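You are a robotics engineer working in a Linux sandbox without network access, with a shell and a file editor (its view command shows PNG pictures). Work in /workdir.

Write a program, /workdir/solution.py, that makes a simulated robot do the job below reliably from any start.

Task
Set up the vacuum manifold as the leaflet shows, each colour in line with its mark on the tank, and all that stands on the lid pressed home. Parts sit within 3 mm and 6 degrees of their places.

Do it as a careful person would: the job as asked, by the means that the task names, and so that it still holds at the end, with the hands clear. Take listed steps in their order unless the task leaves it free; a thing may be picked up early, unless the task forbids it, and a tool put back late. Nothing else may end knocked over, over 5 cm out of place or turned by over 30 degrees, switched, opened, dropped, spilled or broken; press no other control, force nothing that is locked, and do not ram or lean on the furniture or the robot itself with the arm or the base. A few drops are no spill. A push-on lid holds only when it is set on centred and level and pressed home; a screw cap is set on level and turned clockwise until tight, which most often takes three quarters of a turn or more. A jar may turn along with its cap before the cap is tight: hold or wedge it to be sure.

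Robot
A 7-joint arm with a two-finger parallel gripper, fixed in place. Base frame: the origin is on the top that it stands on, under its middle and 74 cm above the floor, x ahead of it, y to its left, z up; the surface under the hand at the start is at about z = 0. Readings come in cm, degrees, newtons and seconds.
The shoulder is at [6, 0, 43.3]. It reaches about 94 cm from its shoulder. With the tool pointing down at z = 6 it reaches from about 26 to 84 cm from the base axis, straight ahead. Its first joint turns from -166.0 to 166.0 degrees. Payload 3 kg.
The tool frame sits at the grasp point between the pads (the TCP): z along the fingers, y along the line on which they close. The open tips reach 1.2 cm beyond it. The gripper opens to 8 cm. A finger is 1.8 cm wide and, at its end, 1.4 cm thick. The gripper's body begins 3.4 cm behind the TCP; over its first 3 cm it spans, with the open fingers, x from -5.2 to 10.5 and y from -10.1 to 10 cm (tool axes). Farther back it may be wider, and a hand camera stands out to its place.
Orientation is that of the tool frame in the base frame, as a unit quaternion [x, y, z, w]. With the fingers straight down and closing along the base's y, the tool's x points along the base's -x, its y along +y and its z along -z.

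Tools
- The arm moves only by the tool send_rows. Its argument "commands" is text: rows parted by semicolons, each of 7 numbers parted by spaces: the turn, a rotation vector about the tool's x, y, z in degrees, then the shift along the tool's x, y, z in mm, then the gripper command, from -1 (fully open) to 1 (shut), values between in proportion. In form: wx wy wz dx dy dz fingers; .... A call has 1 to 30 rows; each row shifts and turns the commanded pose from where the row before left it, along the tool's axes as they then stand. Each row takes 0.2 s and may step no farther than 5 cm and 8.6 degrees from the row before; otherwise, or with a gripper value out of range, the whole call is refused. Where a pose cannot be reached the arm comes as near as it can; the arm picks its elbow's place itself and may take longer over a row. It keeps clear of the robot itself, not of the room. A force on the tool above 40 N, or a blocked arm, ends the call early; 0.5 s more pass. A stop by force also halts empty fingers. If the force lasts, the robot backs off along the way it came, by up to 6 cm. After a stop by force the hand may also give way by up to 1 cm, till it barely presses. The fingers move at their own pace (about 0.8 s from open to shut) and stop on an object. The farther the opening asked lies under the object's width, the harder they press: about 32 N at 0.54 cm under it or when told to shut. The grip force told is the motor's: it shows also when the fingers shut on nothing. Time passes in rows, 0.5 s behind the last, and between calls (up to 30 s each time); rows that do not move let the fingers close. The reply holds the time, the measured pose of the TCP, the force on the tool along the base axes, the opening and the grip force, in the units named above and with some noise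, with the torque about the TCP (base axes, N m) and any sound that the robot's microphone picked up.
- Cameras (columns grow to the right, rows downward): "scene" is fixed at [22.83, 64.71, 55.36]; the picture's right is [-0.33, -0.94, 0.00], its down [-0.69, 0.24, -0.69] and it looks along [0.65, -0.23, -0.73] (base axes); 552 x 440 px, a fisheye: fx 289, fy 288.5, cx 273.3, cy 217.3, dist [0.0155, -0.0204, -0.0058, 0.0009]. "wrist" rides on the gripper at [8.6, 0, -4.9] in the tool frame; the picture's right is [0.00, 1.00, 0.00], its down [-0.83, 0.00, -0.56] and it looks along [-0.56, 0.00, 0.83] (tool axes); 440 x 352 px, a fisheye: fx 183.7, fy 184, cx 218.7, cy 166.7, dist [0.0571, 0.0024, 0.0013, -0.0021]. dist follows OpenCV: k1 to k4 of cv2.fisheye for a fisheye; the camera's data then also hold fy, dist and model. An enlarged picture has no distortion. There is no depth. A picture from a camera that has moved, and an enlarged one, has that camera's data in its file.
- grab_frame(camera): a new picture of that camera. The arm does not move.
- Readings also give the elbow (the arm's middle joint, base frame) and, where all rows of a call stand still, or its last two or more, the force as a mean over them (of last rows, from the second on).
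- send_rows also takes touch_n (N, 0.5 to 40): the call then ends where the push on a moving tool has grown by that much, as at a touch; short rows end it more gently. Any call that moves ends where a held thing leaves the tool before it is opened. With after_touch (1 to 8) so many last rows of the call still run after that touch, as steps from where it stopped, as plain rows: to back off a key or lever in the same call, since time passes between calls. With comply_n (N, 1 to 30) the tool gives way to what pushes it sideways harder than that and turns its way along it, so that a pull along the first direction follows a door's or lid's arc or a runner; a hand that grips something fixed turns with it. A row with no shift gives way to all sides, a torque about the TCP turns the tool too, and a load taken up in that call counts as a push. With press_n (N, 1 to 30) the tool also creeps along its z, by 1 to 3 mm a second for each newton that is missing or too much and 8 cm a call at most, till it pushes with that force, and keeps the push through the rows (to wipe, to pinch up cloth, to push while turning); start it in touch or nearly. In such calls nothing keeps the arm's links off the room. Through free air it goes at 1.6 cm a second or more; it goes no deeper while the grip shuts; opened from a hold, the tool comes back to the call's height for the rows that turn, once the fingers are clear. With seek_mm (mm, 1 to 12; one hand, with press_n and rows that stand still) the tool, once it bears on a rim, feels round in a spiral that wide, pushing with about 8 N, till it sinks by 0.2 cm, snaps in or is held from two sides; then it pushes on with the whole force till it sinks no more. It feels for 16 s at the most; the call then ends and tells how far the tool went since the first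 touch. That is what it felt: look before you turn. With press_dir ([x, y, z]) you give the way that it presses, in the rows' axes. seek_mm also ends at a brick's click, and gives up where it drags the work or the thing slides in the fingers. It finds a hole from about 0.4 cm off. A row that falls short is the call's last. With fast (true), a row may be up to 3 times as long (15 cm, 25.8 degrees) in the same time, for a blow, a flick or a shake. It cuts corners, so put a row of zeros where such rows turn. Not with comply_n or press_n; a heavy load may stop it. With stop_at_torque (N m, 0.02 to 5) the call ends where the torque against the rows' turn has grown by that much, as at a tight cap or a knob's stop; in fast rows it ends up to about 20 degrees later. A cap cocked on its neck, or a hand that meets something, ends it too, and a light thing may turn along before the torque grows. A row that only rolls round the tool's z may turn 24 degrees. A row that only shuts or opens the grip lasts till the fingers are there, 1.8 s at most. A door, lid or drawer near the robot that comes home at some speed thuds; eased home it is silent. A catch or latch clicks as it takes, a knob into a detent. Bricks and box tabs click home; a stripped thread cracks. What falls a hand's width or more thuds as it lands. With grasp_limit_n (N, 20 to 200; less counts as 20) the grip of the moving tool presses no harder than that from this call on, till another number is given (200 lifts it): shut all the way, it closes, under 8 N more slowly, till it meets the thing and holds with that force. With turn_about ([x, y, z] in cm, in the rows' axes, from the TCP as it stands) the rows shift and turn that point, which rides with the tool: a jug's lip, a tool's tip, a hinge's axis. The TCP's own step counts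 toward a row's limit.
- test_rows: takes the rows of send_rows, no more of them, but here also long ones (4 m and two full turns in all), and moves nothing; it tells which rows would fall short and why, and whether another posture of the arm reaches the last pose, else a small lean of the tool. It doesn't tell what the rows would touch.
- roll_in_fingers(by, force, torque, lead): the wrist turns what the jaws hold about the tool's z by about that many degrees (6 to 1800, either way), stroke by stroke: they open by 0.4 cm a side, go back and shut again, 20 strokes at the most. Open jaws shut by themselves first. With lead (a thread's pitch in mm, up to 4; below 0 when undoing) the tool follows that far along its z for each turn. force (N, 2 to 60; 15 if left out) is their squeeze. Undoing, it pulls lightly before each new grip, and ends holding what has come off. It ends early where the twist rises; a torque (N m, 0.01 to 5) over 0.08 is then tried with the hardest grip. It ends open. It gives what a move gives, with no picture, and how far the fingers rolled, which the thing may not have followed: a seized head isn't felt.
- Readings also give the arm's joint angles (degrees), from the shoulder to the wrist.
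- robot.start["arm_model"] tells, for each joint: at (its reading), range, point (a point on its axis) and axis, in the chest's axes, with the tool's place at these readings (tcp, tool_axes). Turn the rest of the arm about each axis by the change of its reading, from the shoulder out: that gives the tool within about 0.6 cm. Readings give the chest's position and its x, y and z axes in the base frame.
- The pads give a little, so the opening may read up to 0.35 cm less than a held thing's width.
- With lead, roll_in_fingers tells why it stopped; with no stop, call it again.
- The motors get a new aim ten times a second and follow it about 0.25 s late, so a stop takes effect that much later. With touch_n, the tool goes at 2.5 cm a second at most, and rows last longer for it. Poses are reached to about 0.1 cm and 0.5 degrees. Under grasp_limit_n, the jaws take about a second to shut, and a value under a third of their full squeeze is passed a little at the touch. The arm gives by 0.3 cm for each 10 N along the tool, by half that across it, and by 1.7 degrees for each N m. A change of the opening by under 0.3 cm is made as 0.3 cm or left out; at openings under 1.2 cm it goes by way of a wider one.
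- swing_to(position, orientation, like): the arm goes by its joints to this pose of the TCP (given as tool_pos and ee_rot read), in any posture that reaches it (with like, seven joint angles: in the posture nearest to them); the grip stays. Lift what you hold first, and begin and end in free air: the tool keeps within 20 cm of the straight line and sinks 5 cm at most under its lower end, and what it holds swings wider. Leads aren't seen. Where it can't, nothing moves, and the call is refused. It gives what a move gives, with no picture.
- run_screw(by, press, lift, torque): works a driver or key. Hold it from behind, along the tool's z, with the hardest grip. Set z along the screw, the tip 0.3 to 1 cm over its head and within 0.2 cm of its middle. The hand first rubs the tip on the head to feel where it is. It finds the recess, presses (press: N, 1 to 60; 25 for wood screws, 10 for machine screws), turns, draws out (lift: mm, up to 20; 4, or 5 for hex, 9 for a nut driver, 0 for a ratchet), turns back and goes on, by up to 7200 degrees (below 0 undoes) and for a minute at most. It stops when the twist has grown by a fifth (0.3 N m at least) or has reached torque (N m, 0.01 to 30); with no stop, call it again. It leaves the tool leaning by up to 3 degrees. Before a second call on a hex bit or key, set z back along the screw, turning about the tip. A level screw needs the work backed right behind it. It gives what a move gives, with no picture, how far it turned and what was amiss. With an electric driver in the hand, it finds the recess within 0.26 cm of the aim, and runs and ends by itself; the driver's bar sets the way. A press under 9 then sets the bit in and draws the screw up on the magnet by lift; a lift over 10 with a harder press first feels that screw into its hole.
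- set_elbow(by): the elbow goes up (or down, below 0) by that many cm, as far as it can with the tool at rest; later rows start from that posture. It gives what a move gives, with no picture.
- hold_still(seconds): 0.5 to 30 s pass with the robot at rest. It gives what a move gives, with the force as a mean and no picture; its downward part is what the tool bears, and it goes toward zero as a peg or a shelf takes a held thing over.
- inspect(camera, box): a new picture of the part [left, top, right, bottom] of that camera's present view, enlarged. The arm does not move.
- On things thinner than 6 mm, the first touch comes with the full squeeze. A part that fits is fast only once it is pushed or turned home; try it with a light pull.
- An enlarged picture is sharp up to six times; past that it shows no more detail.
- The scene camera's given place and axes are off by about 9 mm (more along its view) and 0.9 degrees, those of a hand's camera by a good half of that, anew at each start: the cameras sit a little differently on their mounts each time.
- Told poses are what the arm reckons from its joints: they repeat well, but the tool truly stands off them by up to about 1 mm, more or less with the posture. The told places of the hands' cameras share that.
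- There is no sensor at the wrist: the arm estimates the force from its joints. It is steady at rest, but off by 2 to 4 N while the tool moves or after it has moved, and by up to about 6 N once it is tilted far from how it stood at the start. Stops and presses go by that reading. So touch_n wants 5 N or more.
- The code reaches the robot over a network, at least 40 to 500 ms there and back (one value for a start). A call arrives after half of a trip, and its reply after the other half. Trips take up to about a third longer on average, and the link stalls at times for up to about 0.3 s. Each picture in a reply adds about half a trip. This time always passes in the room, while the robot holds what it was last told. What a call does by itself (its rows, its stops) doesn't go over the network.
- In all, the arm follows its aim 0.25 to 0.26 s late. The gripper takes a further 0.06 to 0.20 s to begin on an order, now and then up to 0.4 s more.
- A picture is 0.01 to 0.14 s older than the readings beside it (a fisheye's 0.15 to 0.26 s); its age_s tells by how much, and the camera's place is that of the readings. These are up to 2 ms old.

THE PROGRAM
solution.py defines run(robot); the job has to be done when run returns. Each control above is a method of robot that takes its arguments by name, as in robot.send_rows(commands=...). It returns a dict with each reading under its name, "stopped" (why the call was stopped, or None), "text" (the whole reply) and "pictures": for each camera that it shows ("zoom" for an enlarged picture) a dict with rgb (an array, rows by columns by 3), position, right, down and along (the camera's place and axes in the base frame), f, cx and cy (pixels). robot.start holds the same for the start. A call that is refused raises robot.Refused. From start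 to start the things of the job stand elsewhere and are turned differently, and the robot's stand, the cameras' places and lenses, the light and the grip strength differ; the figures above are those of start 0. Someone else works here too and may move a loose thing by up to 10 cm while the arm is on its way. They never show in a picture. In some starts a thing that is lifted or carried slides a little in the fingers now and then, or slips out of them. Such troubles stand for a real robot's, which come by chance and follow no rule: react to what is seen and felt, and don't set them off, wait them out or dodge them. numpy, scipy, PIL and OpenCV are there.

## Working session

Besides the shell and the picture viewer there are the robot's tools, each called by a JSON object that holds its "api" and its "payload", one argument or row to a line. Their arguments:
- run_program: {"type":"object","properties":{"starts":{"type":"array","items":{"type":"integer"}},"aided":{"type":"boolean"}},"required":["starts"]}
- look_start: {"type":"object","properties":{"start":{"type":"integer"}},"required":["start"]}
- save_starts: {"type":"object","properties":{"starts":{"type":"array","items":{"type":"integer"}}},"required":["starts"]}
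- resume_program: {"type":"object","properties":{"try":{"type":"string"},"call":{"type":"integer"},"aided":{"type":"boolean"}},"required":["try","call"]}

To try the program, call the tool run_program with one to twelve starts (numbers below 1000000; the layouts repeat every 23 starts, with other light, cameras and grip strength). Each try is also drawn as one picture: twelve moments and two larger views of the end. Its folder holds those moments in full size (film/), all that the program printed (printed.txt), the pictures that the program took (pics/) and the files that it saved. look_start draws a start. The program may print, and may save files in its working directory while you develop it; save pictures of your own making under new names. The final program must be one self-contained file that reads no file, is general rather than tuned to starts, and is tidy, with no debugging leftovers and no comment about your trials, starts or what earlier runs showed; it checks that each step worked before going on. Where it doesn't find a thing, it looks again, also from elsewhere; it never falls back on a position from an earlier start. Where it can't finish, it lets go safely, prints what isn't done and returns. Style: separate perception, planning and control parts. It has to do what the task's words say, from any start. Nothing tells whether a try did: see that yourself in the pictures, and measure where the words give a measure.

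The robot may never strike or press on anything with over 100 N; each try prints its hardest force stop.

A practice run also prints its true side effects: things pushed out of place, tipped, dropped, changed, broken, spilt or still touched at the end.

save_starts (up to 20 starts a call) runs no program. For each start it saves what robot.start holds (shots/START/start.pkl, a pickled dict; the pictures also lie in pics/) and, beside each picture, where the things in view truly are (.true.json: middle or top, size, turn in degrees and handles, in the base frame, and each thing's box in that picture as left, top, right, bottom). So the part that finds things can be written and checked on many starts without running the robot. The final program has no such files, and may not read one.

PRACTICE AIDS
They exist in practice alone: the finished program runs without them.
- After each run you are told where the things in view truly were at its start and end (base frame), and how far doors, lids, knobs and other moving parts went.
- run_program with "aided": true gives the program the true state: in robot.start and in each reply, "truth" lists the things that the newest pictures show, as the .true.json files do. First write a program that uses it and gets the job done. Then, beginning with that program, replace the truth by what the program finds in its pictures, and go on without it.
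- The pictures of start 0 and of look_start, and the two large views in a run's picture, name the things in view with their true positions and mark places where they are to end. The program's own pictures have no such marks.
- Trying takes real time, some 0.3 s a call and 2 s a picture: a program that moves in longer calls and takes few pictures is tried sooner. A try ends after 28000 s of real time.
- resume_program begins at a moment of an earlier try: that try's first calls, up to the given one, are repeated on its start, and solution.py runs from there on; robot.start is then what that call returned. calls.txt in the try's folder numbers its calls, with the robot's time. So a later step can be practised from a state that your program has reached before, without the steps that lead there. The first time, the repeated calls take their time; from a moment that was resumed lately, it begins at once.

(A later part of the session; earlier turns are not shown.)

```bash
cd /workdir; cat src/f_job.py
```

```text
# ======================================================================================
# Looking round: where to put the camera, and what its pictures say of the bench
# ======================================================================================

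SLIDES = np.arange(-0.14, 1.7, 0.07)  # how far a held thing may have slid down


class Lookout:
    """Finds the things on the bench and keeps their places up to date."""

    def __init__(self, pilot, eye, bench):
        self.pilot, self.arm, self.eye, self.bench = pilot, pilot.arm, eye, bench
        self.tank_from_above = None  # the tank's pose as it was measured with the hand empty
        self.looks = None  # where the camera saw the held part when its seat was last known

    def overviews(self, near):
        """Brings the camera high over a place, then elsewhere, but never far from the tank."""
        radius, azimuth = to_polar(near)[:2]
        middle = azimuth if self.bench.tank.pose is None else to_polar(self.bench.tank.pose)[1]
        middle = np.clip(middle, -70, 70)
        first = np.clip(radius, 46, 66), np.clip(azimuth - middle, -22, 22)
        for reach, turn in (first, (52, 22), (52, -22), (42, 0), (66, 0)):
            self.pilot.go_to(from_polar(reach, middle + turn, 40, 0, -20))
            yield

    def candidates(self, thing, near, base=0.0):
        """Places where a flat thing seems to stand, each with an enlarged picture of it."""
        family = self.bench.family(thing.root())
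        for _ in self.overviews(near):
            picture, hiding = self.eye.wide(), self.bench.blocks(family)
            for pose, fit in self.eye.search(picture, thing.outline, thing.level, hiding,
                                             np.r_[picture.told[:2, 3], base], 50, 6):
                taken = [other.pose for other in self.bench.things
                         if other.holder is None and other.pose is not None and other not in family]
                if fit.support < 0.3 or any(np.linalg.norm((pose - other)[:2, 3]) < 7
                                            for other in taken):
                    continue
                closer = self.eye.zoom(thing.corners(pose))
                pose, fit = self.eye.fit([closer], thing.outline, pose, hiding + thing.blocks(pose),
                                         [2, 2, 0.3, 0.02, 0.02, 5], 0.6)
                if fit.support > 0.55 and (thing.kind is None or abs(pose[2, 3] - base) < 0.6):
                    yield pose, closer
        raise Stuck(f"the {thing.name} is nowhere to be seen")

    def survey(self):
        """Finds all the things afresh."""
        bench = self.bench
        bench.forget()
        self.arm.follow(way_round_mast(self.arm.aim, self.arm.elbow)
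                        or [at_height(self.arm.aim, 40)])
        for pose, _ in self.candidates(bench.tank, self.arm.aim):
            bench.tank.put(at_height(pose, 0))
            if self.study_tank():
                break
        self.tank_from_above = bench.tank.pose
        for thing in (bench.lid, bench.carrier):
            thing.put(at_height(next(self.candidates(thing, bench.tank.pose))[0], 0))
        plans = dict(TRAY_PLANS)
        for pose, closer in self.candidates(make_tray(), bench.tank.pose):
            self.read_tray(at_height(pose, 0), closer, plans)
            if not plans:
                break
        bench.note_border()

    def study_tank(self):
        """Calibrates the camera on the tank's rim and reads which way round its marks run."""
        tank, pictures = self.bench.tank, []
        azimuth = to_polar(tank.pose)[1]
        lengthwise = azimuth + wrapped(2 * (yaw_of(tank.pose) - azimuth)) / 2
        for turn, back in ((0, 0), (-70, 5), (70, 5)):
            hand = hand_pose([*tank.pose[:2, 3], HIGHWAY], lengthwise + turn) @ shift(x=back)
            if reachable(hand):
                self.pilot.go_to(hand)
                pictures.append(self.eye.zoom(tank.corners()))
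        if not self.eye.calibrate(pictures, tank):
            return False
        patch = np.array([[x, -4.0, MARK_HEIGHT + z] for x in (-0.6, 0, 0.6) for z in (-0.2, 0.2)])
        for pose, picture in itertools.product((tank.pose, tank.pose @ shift(yaw=180)), pictures):
            camera = self.eye.camera(picture)
            if (invert(pose) @ camera)[1, 3] < -8 and all(
                    colour_shares(picture, camera, apply(pose @ shift(x), patch))[colour] > 0.4
                    for colour, x in STATIONS.items()):
                tank.put(pose)
                return True
        return False

    def read_colours(self, picture, kind, poses):
        """The colours of four parts that stand at the poses, and how plainly they show."""
        camera, shares = self.eye.camera(picture), []
        for pose in poses:
            x, y, _ = apply(invert(pose), camera[:3, 3])
            x, y = np.array([x, y]) * kind.width / 2 / np.hypot(x, y)
            band = [[x, y, z] for z in np.linspace(*COLOURED_BANDS[kind], 8)]
            shares.append(colour_shares(picture, camera, apply(pose, band)))
        totals = sorted((sum(share[colour] for share, colour in zip(shares, order)), order)
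                        for order in itertools.permutations(HUES))
        return totals[-1][1], totals[-1][0] - totals[-2][0]

    def read_tray(self, pose, picture, plans):
        """Tells by its parts which tray this is and which way round, and notes them."""
        for name, turned in itertools.product(plans, (pose, pose @ shift(yaw=180))):
            tray, parts, plainness = make_tray(), [], []
            tray.name = name
            tray.put(turned)
            for kind, seats in plans[name].items():
                colours = [None] * len(seats)
                if kind in COLOURED_BANDS:
                    colours, plain = self.read_colours(picture, kind, [turned @ s for s in seats])
                    plainness.append(plain)
                for seat, colour in zip(seats, colours):
                    parts.append(make_part(kind, colour))
                    parts[-1].holder, parts[-1].seat = tray, seat
            if min(plainness) < 0.5:
                continue
            self.bench.things += [tray, *parts]
            turned, fit = self.eye.fit([picture], self.bench.outline(tray), turned,
                                       self.bench.blocks(), [0.3, 0.3, 0.08, 0.01, 0.01, 1], 0.2)
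            if fit.support > 0.55:
                tray.put(turned)
                del plans[name]
                return
            del self.bench.things[-1 - len(parts):]

    def look_from_sides(self, points, heading):
        """Two slanting pictures of some points, from the right and the left of a heading."""
        pictures = []
        for side in (-90, 90):
            self.pilot.go_to(overhead(points.mean(0), heading + side, 10))
            pictures.append(self.eye.zoom(points))
        return pictures

    def find(self, thing, seats):
        """Finds a lost thing again: first in such of the seats as are near, then anywhere."""
        last = thing.holder, thing.seat
        for holder, seat in seats:
            if holder is None or np.linalg.norm((holder.pose @ seat - thing.pose)[:2, 3]) > 12:
                continue
            region = Block(holder.pose @ seat @ shift(z=3), [6 if thing.small else 12, 6, 3])
            pictures = self.look_from_sides(region.corners(), yaw_of(self.bench.tank.pose))
            if thing.small:
                with contextlib.suppress(Lost):
                    self.locate(holder.landmark(), pictures, 0.8)
            thing.holder, thing.seat, thing.toppled = holder, seat, False
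            if self.stands_right(thing, pictures):
                return
            thing.holder, thing.seat = last
        if thing.small:
            self.find_fallen(thing)
        else:
            self.find_moved(thing)

    def find_moved(self, thing):
        """Searches the table for something large, along with all that it bears."""
        bench, root = self.bench, thing.root()
        root.put(at_height(shift(*root.pose[:3, 3], yaw_of(root.pose)), 0))
        mark = bench.lid if bench.lid.holder is root else root
        before = mark.pose
        pose, _ = next(self.candidates(mark, before, before[2, 3]))
        if mark.kind is None and abs(wrapped(yaw_of(pose) - yaw_of(before))) > 90:
            pose = pose @ shift(yaw=180)
        mark.seen_at(at_height(pose, before[2, 3]))
        if mark is not root and not self.is_seated(mark):
            raise Stuck("the lid has come off the tank")

    def find_fallen(self, part):
        """Searches the table and the trays round the place where a small part was lost."""
        near, others = part.pose, self.bench.blocks([part])
        for _ in self.overviews(near):
            guesses = []
            for offset in ((0, 0), *itertools.product((-13, 13), repeat=2)):
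                centre = near[:2, 3] + offset
                picture = self.eye.zoom_at([*centre, 0], 11)
                for posture, top in itertools.product(postures(part), (0, TRAY_TOP)):
                    guesses += self.eye.search(picture, *posture, others, np.r_[centre, top], 11, 3)
            tried = []
            for pose, fit in sorted(guesses, key=lambda guess: -guess[1].score):
                place = pose[:2, 3]
                if fit.score < 18 or any(np.linalg.norm(place - old) < 1 for old in tried):
                    continue
                tried.append(place)
                if len(tried) <= 4 and self.confirm(part, pose):
                    return
        raise Stuck(f"the {part.name} has fallen and is nowhere to be seen")

    def confirm(self, part, frame):
        """Looks from two sides at where a part seems to be; notes how it rests, if it is there."""
        size = part.kind.height / 2
        region = Block(raised(frame, size), [size, 1.5, size + 1])
        pose = self.eye.fit_fallen(self.look_from_sides(region.corners(), yaw_of(frame)),
                                   part, frame)
        if pose is not None:
            part.put(pose)
            part.toppled = bool(tilt_of(pose) > 25)
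            lowest = part.resting_frame()[2, 3]
            for top in (0, TRAY_TOP):
                if abs(lowest - top) < 0.45:
                    part.put(raised(pose, top - lowest))
        return pose is not None

    def locate(self, thing, pictures, reach):
        """Notes where a large thing stands now; tells how far from where it was thought to be."""
        root = thing.root()
        root.put(at_height(root.pose, 0))
        spread = [1, 1, 0.08 if len(pictures) == 1 else 0.02, 0.01, 0.01, 3]
        pose, fit = self.eye.fit(pictures, self.bench.outline(thing), thing.pose,
                                 self.bench.blocks(), spread, reach)
        if fit.support < 0.42 or fit.count < 30:
            if len(pictures) == 1:
                raise Lost(thing)
            return self.locate(thing, pictures[1:], 2 * reach)
        moved = np.abs(thing.corners(pose) - thing.corners()).max()
        thing.seen_at(pose)
        return moved

    def see_held(self, thing, seat, slides=SLIDES, tilts=(0,)):
        """Where a picture shows a held thing in the tool frame; it may have slid off its seat."""
        hand, outline, others = self.arm.pose, close_outline(thing), self.bench.blocks()
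        turns = range(-30, 31) if thing.kind is LID else [0]
        poses = [hand @ nudge([0, 0, 0, 0, tilt, 0]) @ seat @ shift(0, 0, -by, turn)
                 for by, tilt, turn in itertools.product(slides, tilts, turns)]
        corners = thing.corners(hand @ seat)
        picture = self.eye.zoom(np.r_[corners, corners - [0, 0, SLIDES[-1]]])
        picture.riders = self.eye.hand_blocks()
        pose = self.eye.sweep(picture, outline.rims(), poses, others + picture.riders, 0.055)
        tilt, reach = (3, 0.2) if thing.small else (1, 0.35)
        fitted, fit = self.eye.fit([picture], outline, pose, others + thing.blocks(pose),
                                   [0.05, 0.04, 0.2, 0.3, tilt, 1], reach, hand)
        return invert(hand) @ (fitted if fit.support > 0.33 else pose)

    def note_grip(self, part):
        self.looks = self.see_held(part, part.seat, [0])

    def locate_held(self, thing, in_doubt=False):
        """Notes how a thing has slid and tilted between the fingers.

        A small part is placed more exactly by its grip than by a picture of it, so only the
        change in its looks counts, and only if it has plainly slid or is in doubt.
        """
        if not thing.small:
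            thing.seat = self.see_held(thing, thing.seat)
            return
        looks = self.see_held(thing, self.looks, tilts=range(-10, 11, 2) if in_doubt else [0])
        change = step_between(np.eye(4), looks @ invert(self.looks)) * [1, 0, 1, 0, 1, 0]
        if in_doubt or change[2] > 0.13:
            thing.seat, self.looks = nudge(change) @ thing.seat, looks

    def beside_tank(self, hand):
        """A pose on the highway, and two under it from which the load hides little of the tank."""
        tank, options = self.bench.tank, []
        rim = apply(tank.pose, tank.outline.rows[:, 0])
        for x, y, turn, z in itertools.product((0, -8, 8), (-16, -20, -24), range(-60, 61, 20),
                                               (HIGHWAY, 22)):
            aside = tank.pose @ shift(x, y, 0, turn) @ invert(tank.pose)
            views = [at_height(aside @ hand, height) for height in (HIGHWAY, z, z - 4)]
            if all(map(reachable, views)):
                shown = min(self.eye.would_show(view, rim) for view in views[1:])
                options.append((shown + 0.01 * (y + z - abs(x)) - 0.004 * abs(turn), views))
        if not options:
            raise Stuck("the camera cannot be brought beside the tank")
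        return max(options, key=lambda option: option[0])[1]

    def prefer_view_from_above(self):
        """Goes back to the better measure of the tank if it has not moved since."""
        tank = self.bench.tank
        if np.abs(tank.corners(self.tank_from_above) - tank.corners()).max() < 0.35:
            tank.put(self.tank_from_above)

    def stands_right(self, thing, pictures):
        """Whether the pictures show a thing on its seat, all the way down and level."""
        rise, lean = (0.15, 1.2) if thing.kind is LID else (0.5, 5.0)
        pose, fit = self.eye.fit(pictures, thing.outline, thing.pose, self.bench.blocks(),
                                 [0.25, 0.25, 0.3, 1.5, 1.5, 2], 0.5)
        off = step_between(thing.pose, pose)
        return (fit.support > 0.42 and fit.count > 24 * len(pictures) and np.hypot(*off[:2]) < 0.6
                and off[2] < rise and np.hypot(*off[3:5]) < lean)

    def is_seated(self, thing):
        """Looks at a thing that has just been set down, and from two sides if in doubt."""
        return self.stands_right(thing, [self.eye.zoom(thing.corners())]) or self.stands_right(
            thing, self.look_from_sides(thing.corners(), yaw_of(self.bench.tank.pose)))
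< truncated lines 281-311 >
..."
    tank, carrier, lid = bench.tank, bench.carrier, bench.lid
    steps = [Step(carrier, tank, shift(z=TANK_FLOOR))]
    steps += [Step(*bench.parts(VIAL, colour), carrier, shift(x, 0, CARRIER_FLOOR))
              for colour, x in STATIONS.items()]
    steps.append(Step(lid, tank, shift(z=TANK_RIM - LID.entry)))
    steps.append(Step(*bench.parts(GAUGE), lid, shift(z=SOCKET_TOP - GAUGE.entry)))
    steps += [Step(stopper, lid, shift(x, 0, PORT_TOP - STOPPER.entry))
              for stopper, x in zip(bench.parts(STOPPER), END_PORTS)]
    steps += [Step(*bench.parts(TAP, colour), lid, shift(x, 0, PORT_TOP - TAP.entry))
              for colour, x in STATIONS.items()]
    steps += [Step(*bench.parts(CARTRIDGE, colour), *bench.parts(TAP, colour),
                   shift(z=TAP.height - CARTRIDGE.entry)) for colour in STATIONS]
    return steps


class Job:
    """Takes each thing, puts it in its place and checks that it sits as it should."""

    def __init__(self, robot):
        self.arm, self.bench = Arm(robot), Bench()
        self.eye, self.planner = Eye(robot, self.arm, self.bench), Planner(self.bench)
        self.pilot = Pilot(self.arm, self.planner)
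        self.lookout = Lookout(self.pilot, self.eye, self.bench)
        self.origin, self.way_back = (None, None), []
        self.snaps_due = 0
        self.missed = False

    def choose_grasp(self, thing, target):
        """A grasp that brings a thing to the target; if there is none, the thing is moved."""
        for _ in range(4):
            if grasp := self.planner.grasp(thing, target):
                return grasp
            if not thing.small:
                self.haul(thing)
            elif thing.toppled:
                self.lay_out(thing, target)
            else:
                break
        raise Stuck(f"there is no free way to the {thing.name}")

    def seize(self, thing, grasp):
        """Looks at a thing from close by and grips it; tells the way out, as it now lies."""
        arm, planned = self.arm, thing.pose
        high = sum(pose[2, 3] > grasp.way_in[-1][2, 3] + 5.5 for pose in grasp.way_in)
        arm.set_fingers(grasp.opening)
        self.pilot.go_to(*grasp.way_in[:high])
        picture = self.eye.zoom_at(planned[:3, 3] + [0, 0, 2], 6 + np.hypot(*grasp.hand[:2, 3]))
        if thing.landmark() and self.lookout.locate(thing.landmark(), [picture], 0.6) > 1.0:
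            raise Trouble(f"the {thing.name} has been moved")
        moved = thing.pose @ invert(planned)
        if not (arm.follow([moved @ pose for pose in grasp.way_in[high - 1:]], 0.5, touch=8)
                and arm.grip(grasp.width, grasp.opening - OPENING_TO_TAKE)):
            arm.open_to(grasp.opening)
            if thing.toppled:
                self.planner.barred.append(grasp.way_in[-1])
            raise Lost(thing)
        return [moved @ pose for pose in grasp.way_out]

    def take(self, thing, grasp):
        """Grips a thing and lifts it."""
        arm, way_out = self.arm, self.seize(thing, grasp)
        self.origin = thing.holder, thing.seat
        thing.put(thing.pose, arm)
        thing.seat[1, 3] = 0.0
        if thing.small and not thing.toppled:
            self.lookout.note_grip(thing)
        self.way_back = way_out[::-1] + [arm.pose]
        arm.follow(way_out, stride=3.0, ease_in=True)

    def put_back(self, thing):
        """Takes the held thing back the way it came, and lets go of it there."""
        self.pilot.go_to(self.way_back[0])
        self.arm.follow(self.way_back, stride=0.3, touch=8)
        thing.holder, thing.seat = self.origin
        self.arm.open_to(self.arm.opening + OPENING_TO_TAKE)

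    def lay_out(self, part, target):
        """Moves a part that lies awkwardly to an open place, and looks how it lies there."""
        arm, (grasp, end) = self.arm, self.planner.relay(part, target)
        self.take(part, grasp)
        self.pilot.go_to(at_height(end, HIGHWAY), raised(end, 2))
        arm.follow([end], stride=0.3, touch=7, rest=2)
        part.put(part.pose)
        arm.open_to(arm.opening + part.kind.flange + OPENING_TO_LEAVE)
        arm.follow([raised(arm.aim, 7)], stride=1.5, ease_in=True)
        self.lookout.find_fallen(part)

    def haul(self, thing):
        """Draws a large thing that stands too far off, or too near the stand, to a better place."""
        arm, grasp = self.arm, self.planner.haul(thing)
        way, start = self.seize(thing, grasp), arm.pose
        try:
            arm.follow([raised(pose, 0.2) for pose in (arm.aim, *way)] + way[-1:], 0.5, touch=12)
            thing.put(at_height(arm.pose @ invert(start) @ thing.pose, 0))
        finally:
            arm.open_to(grasp.opening)

    def bring_to_tank(self, thing, seat):
        """Looks at the tank past the held thing, then brings that over its seat in the tank."""
        tank, lookout = self.bench.tank, self.lookout
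        before = tank.pose
        high, first, second = lookout.beside_tank(before @ seat @ invert(thing.seat))
        self.pilot.go_to(high, first)
        pictures = [self.eye.zoom(tank.corners())]
        lookout.locate(tank, pictures, 0.8)
        lookout.locate_held(thing)
        self.arm.follow([tank.pose @ invert(before) @ second], rest=3)
        lookout.locate(tank, pictures + [self.eye.zoom(tank.corners())], 0.25)
        if not self.missed:
            lookout.prefer_view_from_above()
        home = tank.pose @ seat @ invert(thing.seat)
        self.arm.follow([at_height(home, 21), raised(home, thing.kind.entry + 1.8)], rest=3)
        lookout.locate_held(thing)

    def bring_to_seat(self, part, holder, seat):
        """Brings the held part over its seat, looking at both from above and from close by."""
        def home():
            return holder.pose @ seat @ invert(part.seat)

        landmark, before = holder.landmark(), holder.pose
        region = Block(raised(before @ seat, part.kind.entry), [7, 7, 1])
        view = max(views_for(home()), key=lambda view: self.eye.would_show(view, region.skin(2.0)))
        self.pilot.go_to(view)
        pictures = [self.eye.zoom(region.corners())]
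        self.lookout.locate(landmark, pictures, 0.8)
        if not part.toppled:
            self.lookout.locate_held(part, self.missed)
        self.arm.follow([holder.pose @ invert(before) @ view, at_height(home(), HIGHWAY),
                         raised(home(), part.kind.entry + 1.2)], rest=3)
        self.lookout.locate(landmark, pictures + [self.eye.zoom(region.corners())], 0.25)
        if not part.toppled:
            self.lookout.locate_held(part)

    def lower(self, thing, home):
        """Lowers the held thing gently into its seat, if need be by feel; True if it went in."""
        arm, kind = self.arm, thing.kind
        along_pads = shift(yaw=heading_of(home))[:3, 0]
        for probe in PROBES if thing.small else PROBES[:1]:
            above = shift(*probe * along_pads) @ raised(home, kind.entry + 0.4)
            arm.follow([above], stride=1.0, rest=1)
            arm.aim = above
            arm.follow([at_height(above, home[2, 3] - max(0.4, 0.05 * kind.push))],
                       stride=0.2 if kind.entry < 2 else 0.5, touch=kind.push)
            if kind.slack < (arm.pose - home)[2, 3] < kind.entry - 0.25:
                arm.press(kind.push + 3, 5)
            short = (arm.pose - home)[2, 3]
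            passed_by = kind.snaps and short < -0.3
            snapped = kind.snaps and arm.snaps >= self.snaps_due
            if snapped or short < kind.slack + 0.1 and not passed_by:
                return True
            arm.follow([above], stride=1.0)
        return False

    def let_go(self, kind):
        self.arm.open_to(opening_to_leave(kind))
        self.arm.follow([raised(self.arm.aim, 7)], ease_in=True, rest=2)

    def put(self, thing, holder, seat):
        """Sets the held thing into a seat and lets go. A round push fit is pressed home."""
        seat = invert(holder.pose) @ self.planner.place(thing, holder.pose @ seat)
        if thing.small:
            self.bring_to_seat(thing, holder, seat)
        else:
            self.bring_to_tank(thing, seat)
        home = holder.pose @ seat @ invert(thing.seat)
        if not self.lower(thing, home):
            self.arm.follow([at_height(self.arm.aim, home[2, 3] + thing.kind.entry + 1.5)], 1.0)
            self.missed = True
            raise Trouble(f"the {thing.name} did not go in")
        if thing.kind.snaps and thing.kind not in POINTERS and holder.kind:
            self.arm.press_home(self.snaps_due)
        thing.holder, thing.seat, thing.toppled = holder, seat, False
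        self.let_go(thing.kind)

    def hover(self, thing, height, opening, turn=0.0):
        """Brings the upright hand over a part on the lid; tells its pose at that height."""
        in_thing = self.planner.upright(thing, height, opening, turn)
        self.arm.set_fingers(opening)
        self.pilot.go_to(at_height(thing.pose @ in_thing, HIGHWAY))
        self.lookout.locate(self.bench.lid, [self.eye.zoom_at(thing.pose[:3, 3], 7)], 0.8)
        hand = thing.pose @ in_thing
        self.arm.follow([at_height(hand, HIGHWAY), raised(hand, 2.5)], rest=1)
        return hand

    def press_on(self, thing):
        """Presses a part home with the tips of the shut fingers."""
        hand = self.hover(thing, thing.kind.height + FINGER_TIP, 0.0)
        if self.arm.follow([raised(hand, -0.6)], stride=0.3, touch=7):
            raise Lost(thing)
        self.arm.press_home(self.snaps_due)
        self.arm.follow([raised(self.arm.aim, 5)], ease_in=True)

    def twist(self, thing, angle):
        """Turns a seated part about its axis, stroke by stroke."""
        arm, kind, strokes = self.arm, thing.kind, int(np.ceil(abs(angle) / 36))
        opening = opening_to_leave(kind)
        hand = self.hover(thing, kind.grip, opening, angle / strokes)
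        for _ in range(strokes):
            if not arm.follow([hand], stride=0.5, touch=8):
                raise Trouble(f"the hand touched something on its way to the {thing.name}")
            try:
                if not arm.grip(kind.width):
                    raise Trouble(f"the fingers did not get hold of the {thing.name}")
                arm.follow([arm.aim @ shift(yaw=-angle / strokes)], rest=2)
            finally:
                arm.open_to(opening)
        thing.seat = thing.seat @ shift(yaw=angle)
        arm.follow([raised(arm.aim, 5)], ease_in=True)

    def settle(self, thing, seat):
        """Sees to it that a seated part points the right way, and that all parts are fast."""
        for twists_left in (3, 2, 1, 0) if thing.kind in POINTERS else ():
            self.lookout.read_turn(thing)
            angle = wrapped(yaw_of(seat) - yaw_of(thing.seat))
            if abs(angle) < (3 if twists_left else 6):
                break
            if not twists_left:
                raise Stuck(f"the {thing.name} does not turn to its place")
            self.twist(thing, angle)
        topmost = [part for part in self.bench.family(self.bench.lid)[1:]
                   if self.bench.family(part) == [part]]
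        for part in sorted(topmost, key=lambda part: part is not thing):
            if self.arm.snaps < self.snaps_due:
                self.press_on(part)
        if self.arm.snaps < self.snaps_due:
            if not self.lookout.is_seated(thing):
                raise Lost(thing)
            print(f"The {thing.name} is pressed into its seat, but was not heard to snap.")

    def move(self, thing, holder, seat):
        if thing.holder is not self.arm:
            self.take(thing, self.choose_grasp(thing, holder.pose @ seat))
        self.put(thing, holder, seat)

    def carry_out(self, thing, holder, seat):
        """Does one step of the leaflet, and goes on from where it stands after each trouble.

        A part that has toppled is first stood up in its tray, if the hand has room for that.
        """
        self.snaps_due = self.arm.snaps + thing.kind.snaps
        self.arm.knocks, self.missed = 0, False
        home, sits_wrong, by_tray = (thing.holder, thing.seat), False, False
        seats, lost = [(holder, seat), home], []
        for _ in range(ATTEMPTS):
            try:
                if thing.holder is self.arm and not thing.small and (lost or self.missed):
                    self.put_back(thing)
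                while lost:
                    self.lookout.find(lost[-1], seats * (lost[-1] is thing))
                    if lost.pop() is thing and thing.holder is home[0]:
                        seats = seats[:1]
                if thing.toppled and thing.holder is None:
                    by_tray = bool(self.planner.spots(thing, home[0].pose @ home[1]))
                if thing.toppled and by_tray:
                    self.move(thing, *home)
                if sits_wrong or thing.holder is not holder:
                    sits_wrong = False
                    self.move(thing, holder, seat)
                sits_wrong = not thing.kind.snaps and not self.lookout.is_seated(thing)
                if sits_wrong:
                    raise Trouble(f"the {thing.name} does not sit right")
                return self.settle(thing, seat)
            except Trouble as trouble:
                print(f"Trying again, because {trouble}.")
                if isinstance(trouble, Dropped) and thing.holder is self.arm:
                    thing.put(thing.pose)
                    lost.append(thing)
                elif isinstance(trouble, Lost):
                    lost += [thing] * (trouble.thing is thing.holder) + [trouble.thing]
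        raise Stuck(f"the {thing.name} could not be put in its place")

    def survey(self):
        for _ in range(3):
            try:
                return self.lookout.survey()
            except Trouble as trouble:
                print(f"Looking again, because {trouble}.")
        raise Stuck("the bench could not be surveyed")

    def withdraw(self):
        """Gives up whatever the hand still holds, and takes the hand clear of the work."""
        for thing in self.bench.held():
            self.put_back(thing)
        self.pilot.go_to(at_height(self.arm.aim, 34))

    def run(self):
        """Does the job as far as it can be done, and says what is left."""
        problems, left = (Stuck, Trouble, self.arm.robot.Refused), None
        try:
            self.survey()
            left = leaflet_steps(self.bench)
            while left:
                self.carry_out(*left[0])
                left.pop(0)
            print("The manifold is set up.")
        except problems as problem:
            names = "all parts" if left is None else ", ".join(step.thing.name for step in left)
            print(f"Stopped, because {problem}. Not in place: {names}.")
        try:
            self.withdraw()
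        except problems as problem:
            print(f"The hand is not clear of the work, because {problem}.")


def run(robot):
    Job(robot).run()
```

```bash
cd /workdir; cat src/a_base.py; grep -n "STAND" -A3 src/b_models.py | head -60; cat runs/048_start7/events.txt | cut -c1-220 | head -60
```

```text
"""Sets up the vacuum manifold as its leaflet shows.

The carrier goes into the tank, the vials into the carrier and the lid onto the tank; then
the gauge, the stoppers, the taps and the cartridges are pressed home on the lid.

Lengths are in cm. A pose is a 4 x 4 matrix. The frame of the tank, the carrier and the lid
has x towards the blue end and y away from the side that bears the tank's colour marks.
"""
import contextlib
import heapq
import itertools
from collections import namedtuple

import cv2
import numpy as np
from scipy.spatial.transform import Rotation


class Trouble(Exception):
    """A step did not work; it may be tried again."""


class Dropped(Trouble):
    """The fingers no longer hold what they held."""


class Lost(Trouble):
    """A thing is not where it was last seen."""

    def __init__(self, thing):
        super().__init__(f"the {thing.name} is not where it was")
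        self.thing = thing


class Stuck(Exception):
    """The job cannot be carried on."""


# ======================================================================================
# Geometry
# ======================================================================================

SHOULDER = np.array([6.0, 0.0])


def shift(x=0.0, y=0.0, z=0.0, yaw=0.0):
    """An upright pose; yaw is in degrees."""
    c, s = np.cos(np.radians(yaw)), np.sin(np.radians(yaw))
    return np.array([[c, -s, 0, x], [s, c, 0, y], [0, 0, 1, z], [0, 0, 0, 1.0]])


def nudge(step):
    """The pose made of a shift and a rotation vector in degrees."""
    pose = shift(*step[:3])
    pose[:3, :3] = cv2.Rodrigues(np.radians(np.asarray(step[3:6], float)))[0]
    return pose


def step_between(start, end):
    """The shift and the rotation vector that lead from one pose to another, in its axes."""
    between = invert(start) @ end
    turn = Rotation.from_matrix(between[:3, :3]).as_rotvec(degrees=True)
    return np.r_[between[:3, 3], turn]


def invert(pose):
    return np.linalg.inv(pose)


def apply(pose, points):
    return np.asarray(points, float) @ pose[:3, :3].T + pose[:3, 3]


def raised(pose, by):
    return shift(z=by) @ pose


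def at_height(pose, z):
    return raised(pose, z - pose[2, 3])


def wrapped(angle, middle=0.0):
    return (angle - middle + 180) % 360 - 180 + middle


def yaw_of(pose):
    return np.degrees(np.arctan2(pose[1, 0], pose[0, 0]))


def tilt_of(pose):
    return np.degrees(np.arccos(np.clip(pose[2, 2], -1, 1)))


def hand_pose(point, heading, lean=0.0):
    """The tool at a point, its camera facing the heading, its fingers leaning that way."""
    return shift(*point, heading) @ nudge([0, 0, 0, 0, 180 - lean, 0])


def heading_of(hand):
    return np.degrees(np.arctan2(-hand[0, 1], hand[1, 1]))


def to_polar(hand):
    """Radius and azimuth about the shoulder, height, the wrist's twist and the lean."""
    x, y = hand[:2, 3] - SHOULDER
    azimuth, heading = np.degrees(np.arctan2(y, x)), heading_of(hand)
    fingers = (shift(yaw=-heading) @ hand)[:3, 2]
    return np.array([np.hypot(x, y), azimuth, hand[2, 3], wrapped(azimuth - heading, -45),
                     np.degrees(np.arctan2(fingers[0], -fingers[2]))])


def from_polar(radius, azimuth, z, twist=0.0, lean=0.0):
    x, y = SHOULDER + radius * shift(yaw=azimuth)[:2, 0]
    return hand_pose([x, y, z], azimuth - twist, lean)


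class Block:
    """A box or a post that the hand must keep off. Unless it is clear it blocks the view."""

    def __init__(self, pose, half, rounding=0.0, clear=False):
        self.pose, self.half = pose, np.asarray(half, float)
        self.rounding, self.clear = rounding, clear

    @classmethod
    def box(cls, x, y, half_x, half_y, bottom, top, rounding=0.0):
        return cls(shift(x, y, (bottom + top) / 2), [half_x, half_y, (top - bottom) / 2], rounding)

    @classmethod
    def post(cls, x, y, radius, bottom, top):
        return cls.box(x, y, radius, radius, bottom, top, radius)

    def placed(self, pose):
        return Block(pose @ self.pose, self.half, self.rounding, self.clear)

    def corners(self):
        return apply(self.pose, np.array(list(itertools.product((-1, 1), repeat=3))) * self.half)

    def skin(self, spacing):
        """Points on the block's faces."""
        lines = [np.linspace(-h, h, int(np.ceil(2 * h / spacing)) + 1) for h in self.half]
        grid = np.stack(np.meshgrid(*lines), -1).reshape(-1, 3)
        grid = grid[np.isclose(np.abs(grid), self.half).any(1)]
        if self.rounding:
            reach = np.linalg.norm(grid[:, :2], axis=1, keepdims=True)
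            grid[:, :2] *= self.rounding / np.maximum(reach, self.rounding)
        return apply(self.pose, grid)

    def distance(self, points):
        """How far each point lies outside the block."""
        local = self.pose[:3, :3].T @ (points - self.pose[:3, 3]).T
        x, y, z = np.maximum(np.abs(local) - self.half[:, None]
                             + [[self.rounding], [self.rounding], [0]], 0)
        return np.sqrt(np.maximum(np.sqrt(x * x + y * y) - self.rounding, 0) ** 2 + z * z)

    def hides(self, points, eye):
        """Which points the block hides from an eye; those on its own faces stay visible."""
        local, half = invert(self.pose), self.half - 0.1
        points = apply(local, points)
        ray = apply(local, eye) - points + 1e-9
        first, second = (-half - points) / ray, (half - points) / ray
        enter, leave = np.minimum(first, second).max(1), np.maximum(first, second).min(1)
        if self.rounding:
            square = (ray[:, :2] ** 2).sum(1)
            middle = -(points[:, :2] * ray[:, :2]).sum(1) / square
            chord = middle ** 2 + (half[0] ** 2 - (points[:, :2] ** 2).sum(1)) / square
            chord = np.sqrt(np.maximum(chord, 0))
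            enter, leave = np.maximum(enter, middle - chord), np.minimum(leave, middle + chord)
        return np.maximum(enter, 0) < np.minimum(leave, 1)


43:STAND_PLATE = Block.box(-2.6, 4.3, 17.4, 17.4, 6.7, 10.0)
44:STAND = [STAND_PLATE, Block.post(0, 0, 11.0, 0, 6.7), Block.post(*SHOULDER, 8.5, 10.0, 50.0)]
45-HAND_BODY = [Block.box(0, 0, 2.1, 10.3, -11.5, -3.4), Block.box(-4.2, 0, 1.1, 2.0, -8.8, -4.4),
46-             Block(nudge([9.45, 0, -6.6, 0, -34, 0]), [1.7, 2.0, 1.3])]
47-HAND_NECK = Block.post(0, 0, 5.2, -26.0, -11.5)
--
379:        return STAND + [block for thing in self.things if thing not in without
380-                        for block in thing.blocks()]
381-
382-    def outline(self, thing):
25 grip (2.2, 2.2) 2.19 True
27 PUSHED carrier [ 81.12 -37.29] -144.23606639871988
32 SEEN carrier [ 81.2  -37.19] -143.85478086025654
32 HAUL carrier x 0 head 90 [ 83.89 -26.31   6.2   27.54  28.  ] [-4.72  6.46]
38 grip (2.2, 2.2) 2.19 True
46 grip (1.3, 1.3) 1.39 True
61 DONE carrier
66 grip (1.1, 1.0999999999999999) 1.22 True
68 PUSHED lid [ 12.92 -13.6 ] -148.39340502137082
73 SEEN lid [ 13.57 -14.74] -156.13328377660707
78 Trying again, because the lid is not where it was.
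86 Trying again, because the lid is not where it was.
95 Trying again, because the lid is not where it was.
103 Trying again, because the lid is not where it was.
111 Trying again, because the lid is not where it was.
119 Trying again, because the lid is not where it was.
128 Trying again, because the lid is not where it was.
137 Trying again, because the lid is not where it was.
137 STUCK the lid could not be put in its place
```

```bash
cd /workdir; cat src/e_control.py; sed -n 278,314p src/f_job.py; cat dev/t_move.py
```

```text
# ======================================================================================
# Control
# ======================================================================================

class Arm:
    """Moves the tool and the fingers, and keeps their latest readings."""

    def __init__(self, robot):
        self.robot = robot
        self.fingers = -1.0
        self.gripped = None
        self.snaps = self.knocks = 0
        self._note(robot.start)
        self.aim = self.pose

    def _note(self, reply):
        self.pose = shift(*reply["tool_pos"])
        self.pose[:3, :3] = Rotation.from_quat(reply["ee_rot"]).as_matrix()
        self.opening, self.joints = reply["opening"], reply["joint angles"]
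        self.elbow = reply["elbow"]
        self.listen(reply)

    def listen(self, reply):
        """Counts the push fits that snap home, less those that pop out again."""
        for line in reply["text"].splitlines():
            if line.startswith("heard"):
                self.snaps += line.count("snap") - line.count("pop")

    def _send(self, steps, **options):
        """Runs steps of the tool; tells why they were stopped, if they were."""
        stopped = None
        for first in range(0, len(steps), 30):
            rows = [[*step[3:], *(10 * step[:3]), self.fingers] for step in steps[first:first + 30]]
            reply = self.robot.send_rows(
                commands=";".join(" ".join(f"{x:.4f}" for x in row) for row in rows), **options)
            self._note(reply)
            stopped = reply["stopped"]
            if stopped:
                break
        if stopped or not steps[-1].any():
            self.aim = self.pose
        self._check_grip()
        return stopped

    def _check_grip(self):
        if self.gripped and self.opening < self.gripped - 0.45:
            self.gripped = None
            raise Dropped("it slipped out of the fingers")

    def _knocked(self, why):
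        """The arm has met something unforeseen; it is not sent against it time and again."""
        self.knocks += 1
        raise (Trouble if self.knocks < 3 else Stuck)(f"the arm was {why.partition(';')[0]}")

    def follow(self, poses, stride=4.5, touch=None, rest=0, ease_in=False):
        """Goes through the poses, then rests for some rows. False if it touched on the way."""
        chain = [self.aim]
        for last, pose in itertools.pairwise(straightened([self.aim, *poses])):
            whole = step_between(last, pose)
            count = int(np.ceil(max(np.linalg.norm(whole[:3]) / stride,
                                    np.linalg.norm(whole[3:]) / 8.3, 1e-3)))
            shares = np.arange(1, count + 1) / count
            if ease_in and len(chain) == 1:
                shares = np.r_[0.15 / count, 0.45 / count, shares]
            chain += [last @ nudge(whole * share) for share in shares]
        steps, last = [step_between(*pair) for pair in itertools.pairwise(chain)], chain[-1]
        self.aim = last
        stopped = self._send(steps + [np.zeros(6)] * rest, **({"touch_n": touch} if touch else {}))
        if stopped and not touch:
            self._knocked(stopped)
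        if not stopped and np.linalg.norm((last - self.pose)[:3, 3]) > 0.7:
            self.aim = self.pose
            raise Trouble("the arm fell short of its aim")
        return not stopped

    def travel(self, way, goals):
        """Goes up the way, high over the bench to the first goal, and on through the others.

        A slanted or wound-up hand crosses by the joints, since rows would lead them to their ends.
        """
        to_room, onward = route(way[-1] if way else self.aim, goals[0])
        if way or to_room:
            self.follow(way + to_room)
        if (is_slanted(self.aim) or is_slanted(goals[0])
                or abs(self.joints[2]) > 15 and not self.swing(self.aim)
                or abs(self.joints[6] - to_polar(self.aim)[3]) > 180):
            self.follow([aloft(self.aim)])
            if self.swing(aloft(goals[0])):
                onward = goals[:1]
        self.follow([*onward, *goals[1:]], rest=4)

    def swing(self, pose):
        """Goes to a pose by the joints, the elbow straight above the reach; False if it can't."""
        joints = joints_for(pose)
        if joints is None:
            return False
        try:
            reply = self.robot.swing_to(
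                position=pose[:3, 3].tolist(), like=joints.tolist(),
                orientation=Rotation.from_matrix(pose[:3, :3]).as_quat().tolist())
        except self.robot.Refused:
            return False
        self._note(reply)
        self.aim = self.pose
        self._check_grip()
        if reply["stopped"]:
            self._knocked(reply["stopped"])
        return True

    def set_fingers(self, opening):
        """Has the fingers go to an opening during the next move."""
        self.gripped = None
        self.fingers = float(np.clip(1 - opening / 4, -1, 1))

    def open_to(self, opening):
        self.set_fingers(opening)
        self._send([np.zeros(6)])

    def grip(self, width, widest=0.0):
        """Shuts the fingers; True if they hold something of that width, or up to the widest."""
        self.open_to(0)
        if width - 0.4 < self.opening < max(width, widest) + 0.25:
            self.gripped = min(self.opening, width)
        return self.gripped is not None

    def press(self, force, rows):
        """Pushes straight down; the aim slants inward because the arm yields outward."""
        way = shift(yaw=to_polar(self.aim)[1])[:3, :3] @ [-0.22, 0, -1]
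        self._send([np.zeros(6)] * rows, press_n=force,
                   press_dir=(way @ self.aim[:3, :3]).tolist())

    def press_home(self, snaps):
        """Presses ever harder until so many snaps have been counted, then eases off."""
        for force in (20, 26, 30):
            self.press(force, 6)
            if self.snaps >= snaps:
                break
        self.press(2, 5)


class Pilot:
    """Takes the hand from place to place by way of the highway."""

    def __init__(self, arm, planner):
        self.arm, self.planner = arm, planner

    def go_to(self, *goals):
        """Goes up from wherever the hand is, over to a high pose, and on through others."""
        low = self.arm.aim[2, 3] < HIGHWAY - 1
        self.arm.travel(self.planner.way_out(self.arm.aim, self.arm.opening) if low else [], goals)


        """Looks at a thing that has just been set down, and from two sides if in doubt."""
        return self.stands_right(thing, [self.eye.zoom(thing.corners())]) or self.stands_right(
            thing, self.look_from_sides(thing.corners(), yaw_of(self.bench.tank.pose)))

    def read_turn(self, thing):
        """Notes from above which way the lever or the needle of a part on the lid points."""
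        lid, pointer = self.bench.lid, POINTERS[thing.kind]
        self.pilot.go_to(overhead(thing.pose[:3, 3] - 2.5 * lid.pose[:3, 1],
                                  heading_of(self.arm.aim)))
        self.locate(lid, [self.eye.zoom_at(thing.pose[:3, 3], 6)], 0.7)
        picture = self.eye.zoom(thing.corners())
        around = Outline().join(self.bench.outline(lid), invert(thing.seat))
        pose, _ = self.eye.fit([picture], around, thing.pose, self.bench.blocks(),
                               [0.2, 0.2, 0.05, 0.01, 0.01, 0.01], 0.15)
        body = thing.blocks(pose)[:1]
        turned = [pose @ shift(yaw=turn) for turn in range(0, 360, 2)]
        pose = self.eye.sweep(picture, pointer, turned, body, 0.04)
        pose, fit = self.eye.fit([picture], pointer, pose, body,
                                 [0.04, 0.04, 0.03, 0.01, 0.01, 3], 0.06)
        if fit.support < 0.4:
            raise Lost(thing)
        thing.seat = thing.seat @ shift(yaw=yaw_of(invert(thing.pose) @ pose))


# ======================================================================================
# The job
# ======================================================================================

ATTEMPTS = 8
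Step = namedtuple("Step", "thing holder seat")


def leaflet_steps(bench):
    """What goes where, in the leaflet's order."""
    tank, carrier, lid = bench.tank, bench.carrier, bench.lid
    steps = [Step(carrier, tank, shift(z=TANK_FLOOR))]
    steps += [Step(*bench.parts(VIAL, colour), carrier, shift(x, 0, CARRIER_FLOOR))
import sys; B=sys.argv[1:]; sys.argv=sys.argv[:1]
exec(open('/workdir/dev/t_plan.py').read().split("if __name__")[0])
np.set_printoptions(precision=1,suppress=True,linewidth=200)
rng=np.random.default_rng(int(B[0])); which=B[1]
for i in eval(B[2]):
  for rep in range(int(B[3])):
    b=world(i); P=Planner(b); S=list(steps(b))
    if which=='lid':
        for th,h,seat in S[:5]: th.put(h.pose@seat,h)
    th,h,seat=S[5 if which=='lid' else 0]; p0=th.pose
    others=[*b.blocks([th]),BEHIND_TANK.placed(b.tank.pose)]; sole=th.own_blocks[0].skin(1.0)*[1,1,0]+[0,0,1.5]
    for _ in range(100):
        a=rng.uniform(0,6.283); d=rng.uniform(6,10)
        p=shift(d*np.cos(a),d*np.sin(a))@p0@shift(yaw=rng.uniform(-10,10))
        if clearance(apply(p,sole),others)>0.5: break
    if len(B)>4: p=shift(*eval(B[4]))
    th.put(p); t0=time.time(); out=''
    try:
        for k in range(4):
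            if P.grasp(th,h.pose@seat): out+=' OK'; break
            g=P.haul(th); mv=g.way_out[-1]@invert(g.way_in[-1]); out+=' haul x%.0f h%.0f l%.0f by %s'%(g.hand[0,3],heading_of(g.hand),to_polar(g.way_in[-1])[4],np.r_[(mv@th.pose-th.pose)[:2,3],yaw_of(mv)]); th.put(mv@th.pose)
        else: out+=' LOOP'
    except Stuck: out+=' STUCK'
    print(i,p[:2,3],'r%.0f yaw %.0f'%(to_polar(p)[0],yaw_of(p)),out,'%.0fs'%(time.time()-t0),flush=True)
```

```bash
cd /workdir; ls runs/048_start7 | head -20; grep -n -i "touch" runs/048_start7/log.txt | cut -c1-400 | tail -8; cat dev/hooks.py
```

```text
calls.txt
events.txt
film
film.png
log.pkl
log.txt
pics
printed.txt
solution.py
53:[77 155]       ~  ['stopped in row 22: TOUCH'] [13.6, -14.76, 3.81] F [-0.6, 3.0, 4.6] op 3.69
58:[85 176]       ~  ['stopped in row 22: TOUCH'] [13.57, -14.7, 3.85] F [-0.4, 2.3, 4.6] op 3.69
64:[94 198]       ~  ['stopped in row 24: TOUCH'] [13.62, -14.85, 3.76] F [-0.9, 1.8, 5.7] op 3.69
69:[102 218]       ~  ['stopped in row 23: TOUCH'] [13.49, -14.86, 3.74] F [1.9, 0.1, 4.9] op 3.67
74:[110 239]       ~  ['stopped in row 24: TOUCH'] [13.65, -14.88, 3.79] F [0.1, 1.4, 3.3] op 3.69
79:[118 260]       ~  ['stopped in row 21: TOUCH'] [13.64, -14.75, 3.84] F [2.4, 3.1, 5.1] op 3.69
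85:[127 282]       ~  ['stopped in row 22: TOUCH'] [13.66, -14.87, 3.79] F [0.6, 1.3, 2.4] op 3.69
91:[136 304]       ~  ['stopped in row 23: TOUCH'] [13.67, -14.84, 3.77] F [0.5, 1.5, 4.7] op 3.69


# ---------------------------------------------------------------- DEV HOOKS
import pickle, time, traceback, builtins, sys
np.set_printoptions(precision=2, suppress=True, linewidth=220)
DEV = dict(log=[], n=0, truth=None, job=None, t0=time.process_time(), w0=time.time(), txt=[], F=None, events=[])


def _say(*a):
    DEV["txt"].append("[%d %.0f] " % (DEV["n"], DEV.get("t", 0)) + " ".join(str(x) for x in a))


def print(*a):
    _say("PRINT", *a); DEV["events"].append("%d %s" % (DEV["n"], " ".join(str(x) for x in a)[:160]))


def event(*a):
    _say("EVENT", *a); DEV["events"].append("%d %s" % (DEV["n"], " ".join(str(x) for x in a)[:160]))


class Spy:
    def __init__(s, robot):
        s.r = robot; s.start = robot.start; s.Refused = robot.Refused

    def __getattr__(s, name):
        f = getattr(s.r, name)

        def call(**kw):
            r = f(**kw); DEV["n"] += 1; DEV["t"] = r.get("time_s", DEV.get("t", 0)); DEV["F"] = r.get("wrist_force", DEV["F"])
            if r.get("truth"): DEV["truth"] = r["truth"]
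            extra = [l for l in r["text"].split("\n") if l and l.split(":")[0] not in (
                "time_s", "tool_pos", "ee_rot", "wrist_force", "torque", "opening", "finger_force", "joint angles", "elbow",
                "chest position", "chest axes", "stops so far")]
            if name == "send_rows":
                extra = [l.split("; the commanded")[0][:200] for l in extra if not (l.startswith("ran") or "mean" in l or l.startswith("joints allow"))]
                extra = [l.replace("the force on the tool changed by as much as was asked", "TOUCH") for l in extra]
                if extra or "press_n" in kw: _say("      ~", kw.get("press_n", ""), extra, r["tool_pos"], "F", r["wrist_force"], "op", r["opening"])
                for l in extra:
                    if "limit" in l or "pop" in l or "thud" in l or "left" in l or "reach" in l or "blocked" in l: event(l[:70], r["joint angles"])
            elif name == "swing_to": _say("SWING", DEV.get("J"), r["joint angles"], np.array(r["tool_pos"]) - kw["position"], r["stopped"])
            if "joint angles" in r: DEV["J"] = r["joint angles"]
            if name != "send_rows" and "heard" in r["text"]: event(name, [l for l in extra if "heard" in l])
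            return r
        return call


def wrap(cls, name):
    old = getattr(cls, name)
    def deco(f):
        setattr(cls, name, lambda self, *a, **k: f(old, self, *a, **k))
    return deco


def keep(tag, pictures, eye, outline, pose0, pose, blocks, sup, name="", **more):
    p = pictures[-1]
    pack = lambda bl: [(b.pose, b.half, b.rounding, b.clear) for b in bl]
    DEV["log"].append(dict(tag="%d %s" % (DEV["n"], tag), pic=p.data, mount=eye.mount, outline=outline.rows, tubes=outline.tubes, pose0=pose0, pose=pose,
                           blocks=pack(blocks + p.riders), nriders=len(p.riders), hand=eye.arm.pose, sup=sup, truth=DEV["truth"], name=name, **more))


@wrap(Eye, "fit")
def _(old, self, pictures, outline, pose, blocks, spread, reach, pivot=None):
    new, f = old(self, pictures, outline, pose, blocks, spread, reach, pivot)
    if "dist" not in pictures[-1].data and sys._getframe(2).f_code.co_name != "<genexpr>":
        who = sys._getframe(2); th = who.f_locals.get("thing") or who.f_locals.get("part"); tag = "%s %s" % (who.f_code.co_name, th.name if th else "")
        _say("   fit", tag, "sup %.2f n %d" % (f.support, f.count), f.values)
        keep(tag, pictures, self, outline, pose, new, blocks, f.support, th.name if th else "", spread=spread, reach=reach, pivot=pivot)
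    return new, f


@wrap(Eye, "sweep")
def _(old, self, picture, outline, poses, blocks, reach):
    new = old(self, picture, outline, poses, blocks, reach)
    who = sys._getframe(2); th = who.f_locals.get("thing")
    if who.f_code.co_name == "see_held":
        keep("sweep " + th.name, [picture], self, outline, th.pose, new, blocks, 0, th.name)
    return new


@wrap(Eye, "calibrate")
def _(old, self, pictures, tank):
    ok = old(self, pictures, tank)
    _say("calibrate", ok, step_between(np.eye(4), self.mount), tank.pose[:3, 3], yaw_of(tank.pose))
    if not ok: event("calibration failed")
    return ok


@wrap(Planner, "grasp")
def _(old, self, thing, *a, **k):
    g = old(self, thing, *a, **k)
    if g: _say("GRASP", thing.name, to_polar(thing.pose @ g.hand), "ways", len(g.way_in), len(g.way_out))
    return g


CENTRES = dict(carrier=(0, 0, 3.2), vial=(0, 0, 2.9), lid=(0, 0, 1.9), gauge=(0, 0, 1.85), stopper=(0, 0, 1.25), tap=(0, -.3, 1.9), cartridge=(0, 0, 3.3))


def true_of(thing, far=3):
    T = DEV["truth"]
    if not T: return None
    T = T["things"] if isinstance(T, dict) else T
    me = apply(thing.pose, CENTRES[thing.kind.name])
    c = [t for t in T if thing.name in t["name"] and np.linalg.norm(me - t["centre"]) < far]
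    return min(c, key=lambda t: np.linalg.norm(me - t["centre"])) if c else None


def report(thing, tag):
    t = true_of(thing)
    if t:
        d = (np.array(t["centre"]) - apply(thing.pose, CENTRES[thing.kind.name])) @ DEV["job"].arm.pose[:3, :3]
        dy = wrapped(t["yaw"] - yaw_of(thing.pose))
        bad = np.abs(d).max() > 0.25 or abs(t["tilt"] - tilt_of(thing.pose)) > 2 or (thing.kind.keyed and abs(dy) > 2.5)
        (event if bad else _say)("   TRUE", tag, thing.name, d, "yaw %.1f tilt %s/%.1f" % (dy, t["tilt"], tilt_of(thing.pose)))


@wrap(Lookout, "locate_held")
def _(old, self, thing, *a):
    seat = thing.seat.copy()
    r = old(self, thing, *a)
    new = thing.seat; thing.seat = seat; report(thing, "held"); thing.seat = new
    if not np.allclose(new, seat):
        report(thing, "held-after"); d = step_between(seat, new)
        if np.abs(d[:3]).max() > .2 or thing.kind not in (LID, CARRIER): event("slid", thing.name, d)
    return r


@wrap(Lookout, "see_held")
def _(old, self, thing, seat, *a, **k):
    r = old(self, thing, seat, *a, **k)
    _say("   SEE", sys._getframe(2).f_code.co_name, thing.name, "step", step_between(np.eye(4), r @ invert(seat)), "foot", (r - seat)[:3, 3])
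    return r


@wrap(Lookout, "stands_right")
def _(old, self, thing, *a):
    r = old(self, thing, *a); report(thing, "seated")
    if not r: event("not right", thing.name, DEV["txt"][-2 if DEV["truth"] else -1].split("sup")[-1])
    return r


@wrap(Lookout, "read_turn")
def _(old, self, thing):
    old(self, thing); _say("TURN", thing.name, "%.1f" % yaw_of(thing.seat)); report(thing, "turn")


@wrap(Job, "lower")
def _(old, self, thing, home):
    kind = thing.kind; _say("   lower", kind.name, "home", home[:3, 3]); n = DEV["n"]
    r = old(self, thing, home)
    _say("   LOWERED", kind.name, r, (self.arm.pose - home)[:3, 3], DEV["F"])
    if DEV["n"] - n > 2: event("sought", kind.name, r, (self.arm.pose - home)[:3, 3])
    return r


for _n in ("twist",):
    @wrap(Job, _n)
    def _(old, self, thing, *a, _n=_n):
        event(_n, thing.name, *["%.1f" % x for x in a]); return old(self, thing, *a)


@wrap(Job, "press_on")
def _(old, self, thing):
    n = self.arm.snaps; old(self, thing)
    (_say if self.arm.snaps > n and thing.kind in POINTERS else event)("press_on", thing.name, self.arm.snaps - n)


@wrap(Job, "__init__")
def _(old, self, robot):
    old(self, robot); DEV["job"] = self


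_run = run


def run(robot):
    try:
        _run(Spy(robot))
    except Exception:
        _say(traceback.format_exc()); DEV["events"].append(traceback.format_exc()[-600:])
    for t in DEV["job"].bench.things:
        if t.holder is None and t.pose is not None: _say("END", t.name, t.pose[:3, 3], "%.1f" % yaw_of(t.pose))
    pickle.dump(DEV["log"], open("log.pkl", "wb"))
    _say("cpu %.0f wall %.0f snaps %d" % (time.process_time() - DEV["t0"], time.time() - DEV["w0"], DEV["job"].arm.snaps))
    open("log.txt", "w").write("\n".join(DEV["txt"]) + "\n"); open("events.txt", "w").write("\n".join(DEV["events"]) + "\n")
    builtins.print("snaps", DEV["job"].arm.snaps, "events", len(DEV["events"]))
```

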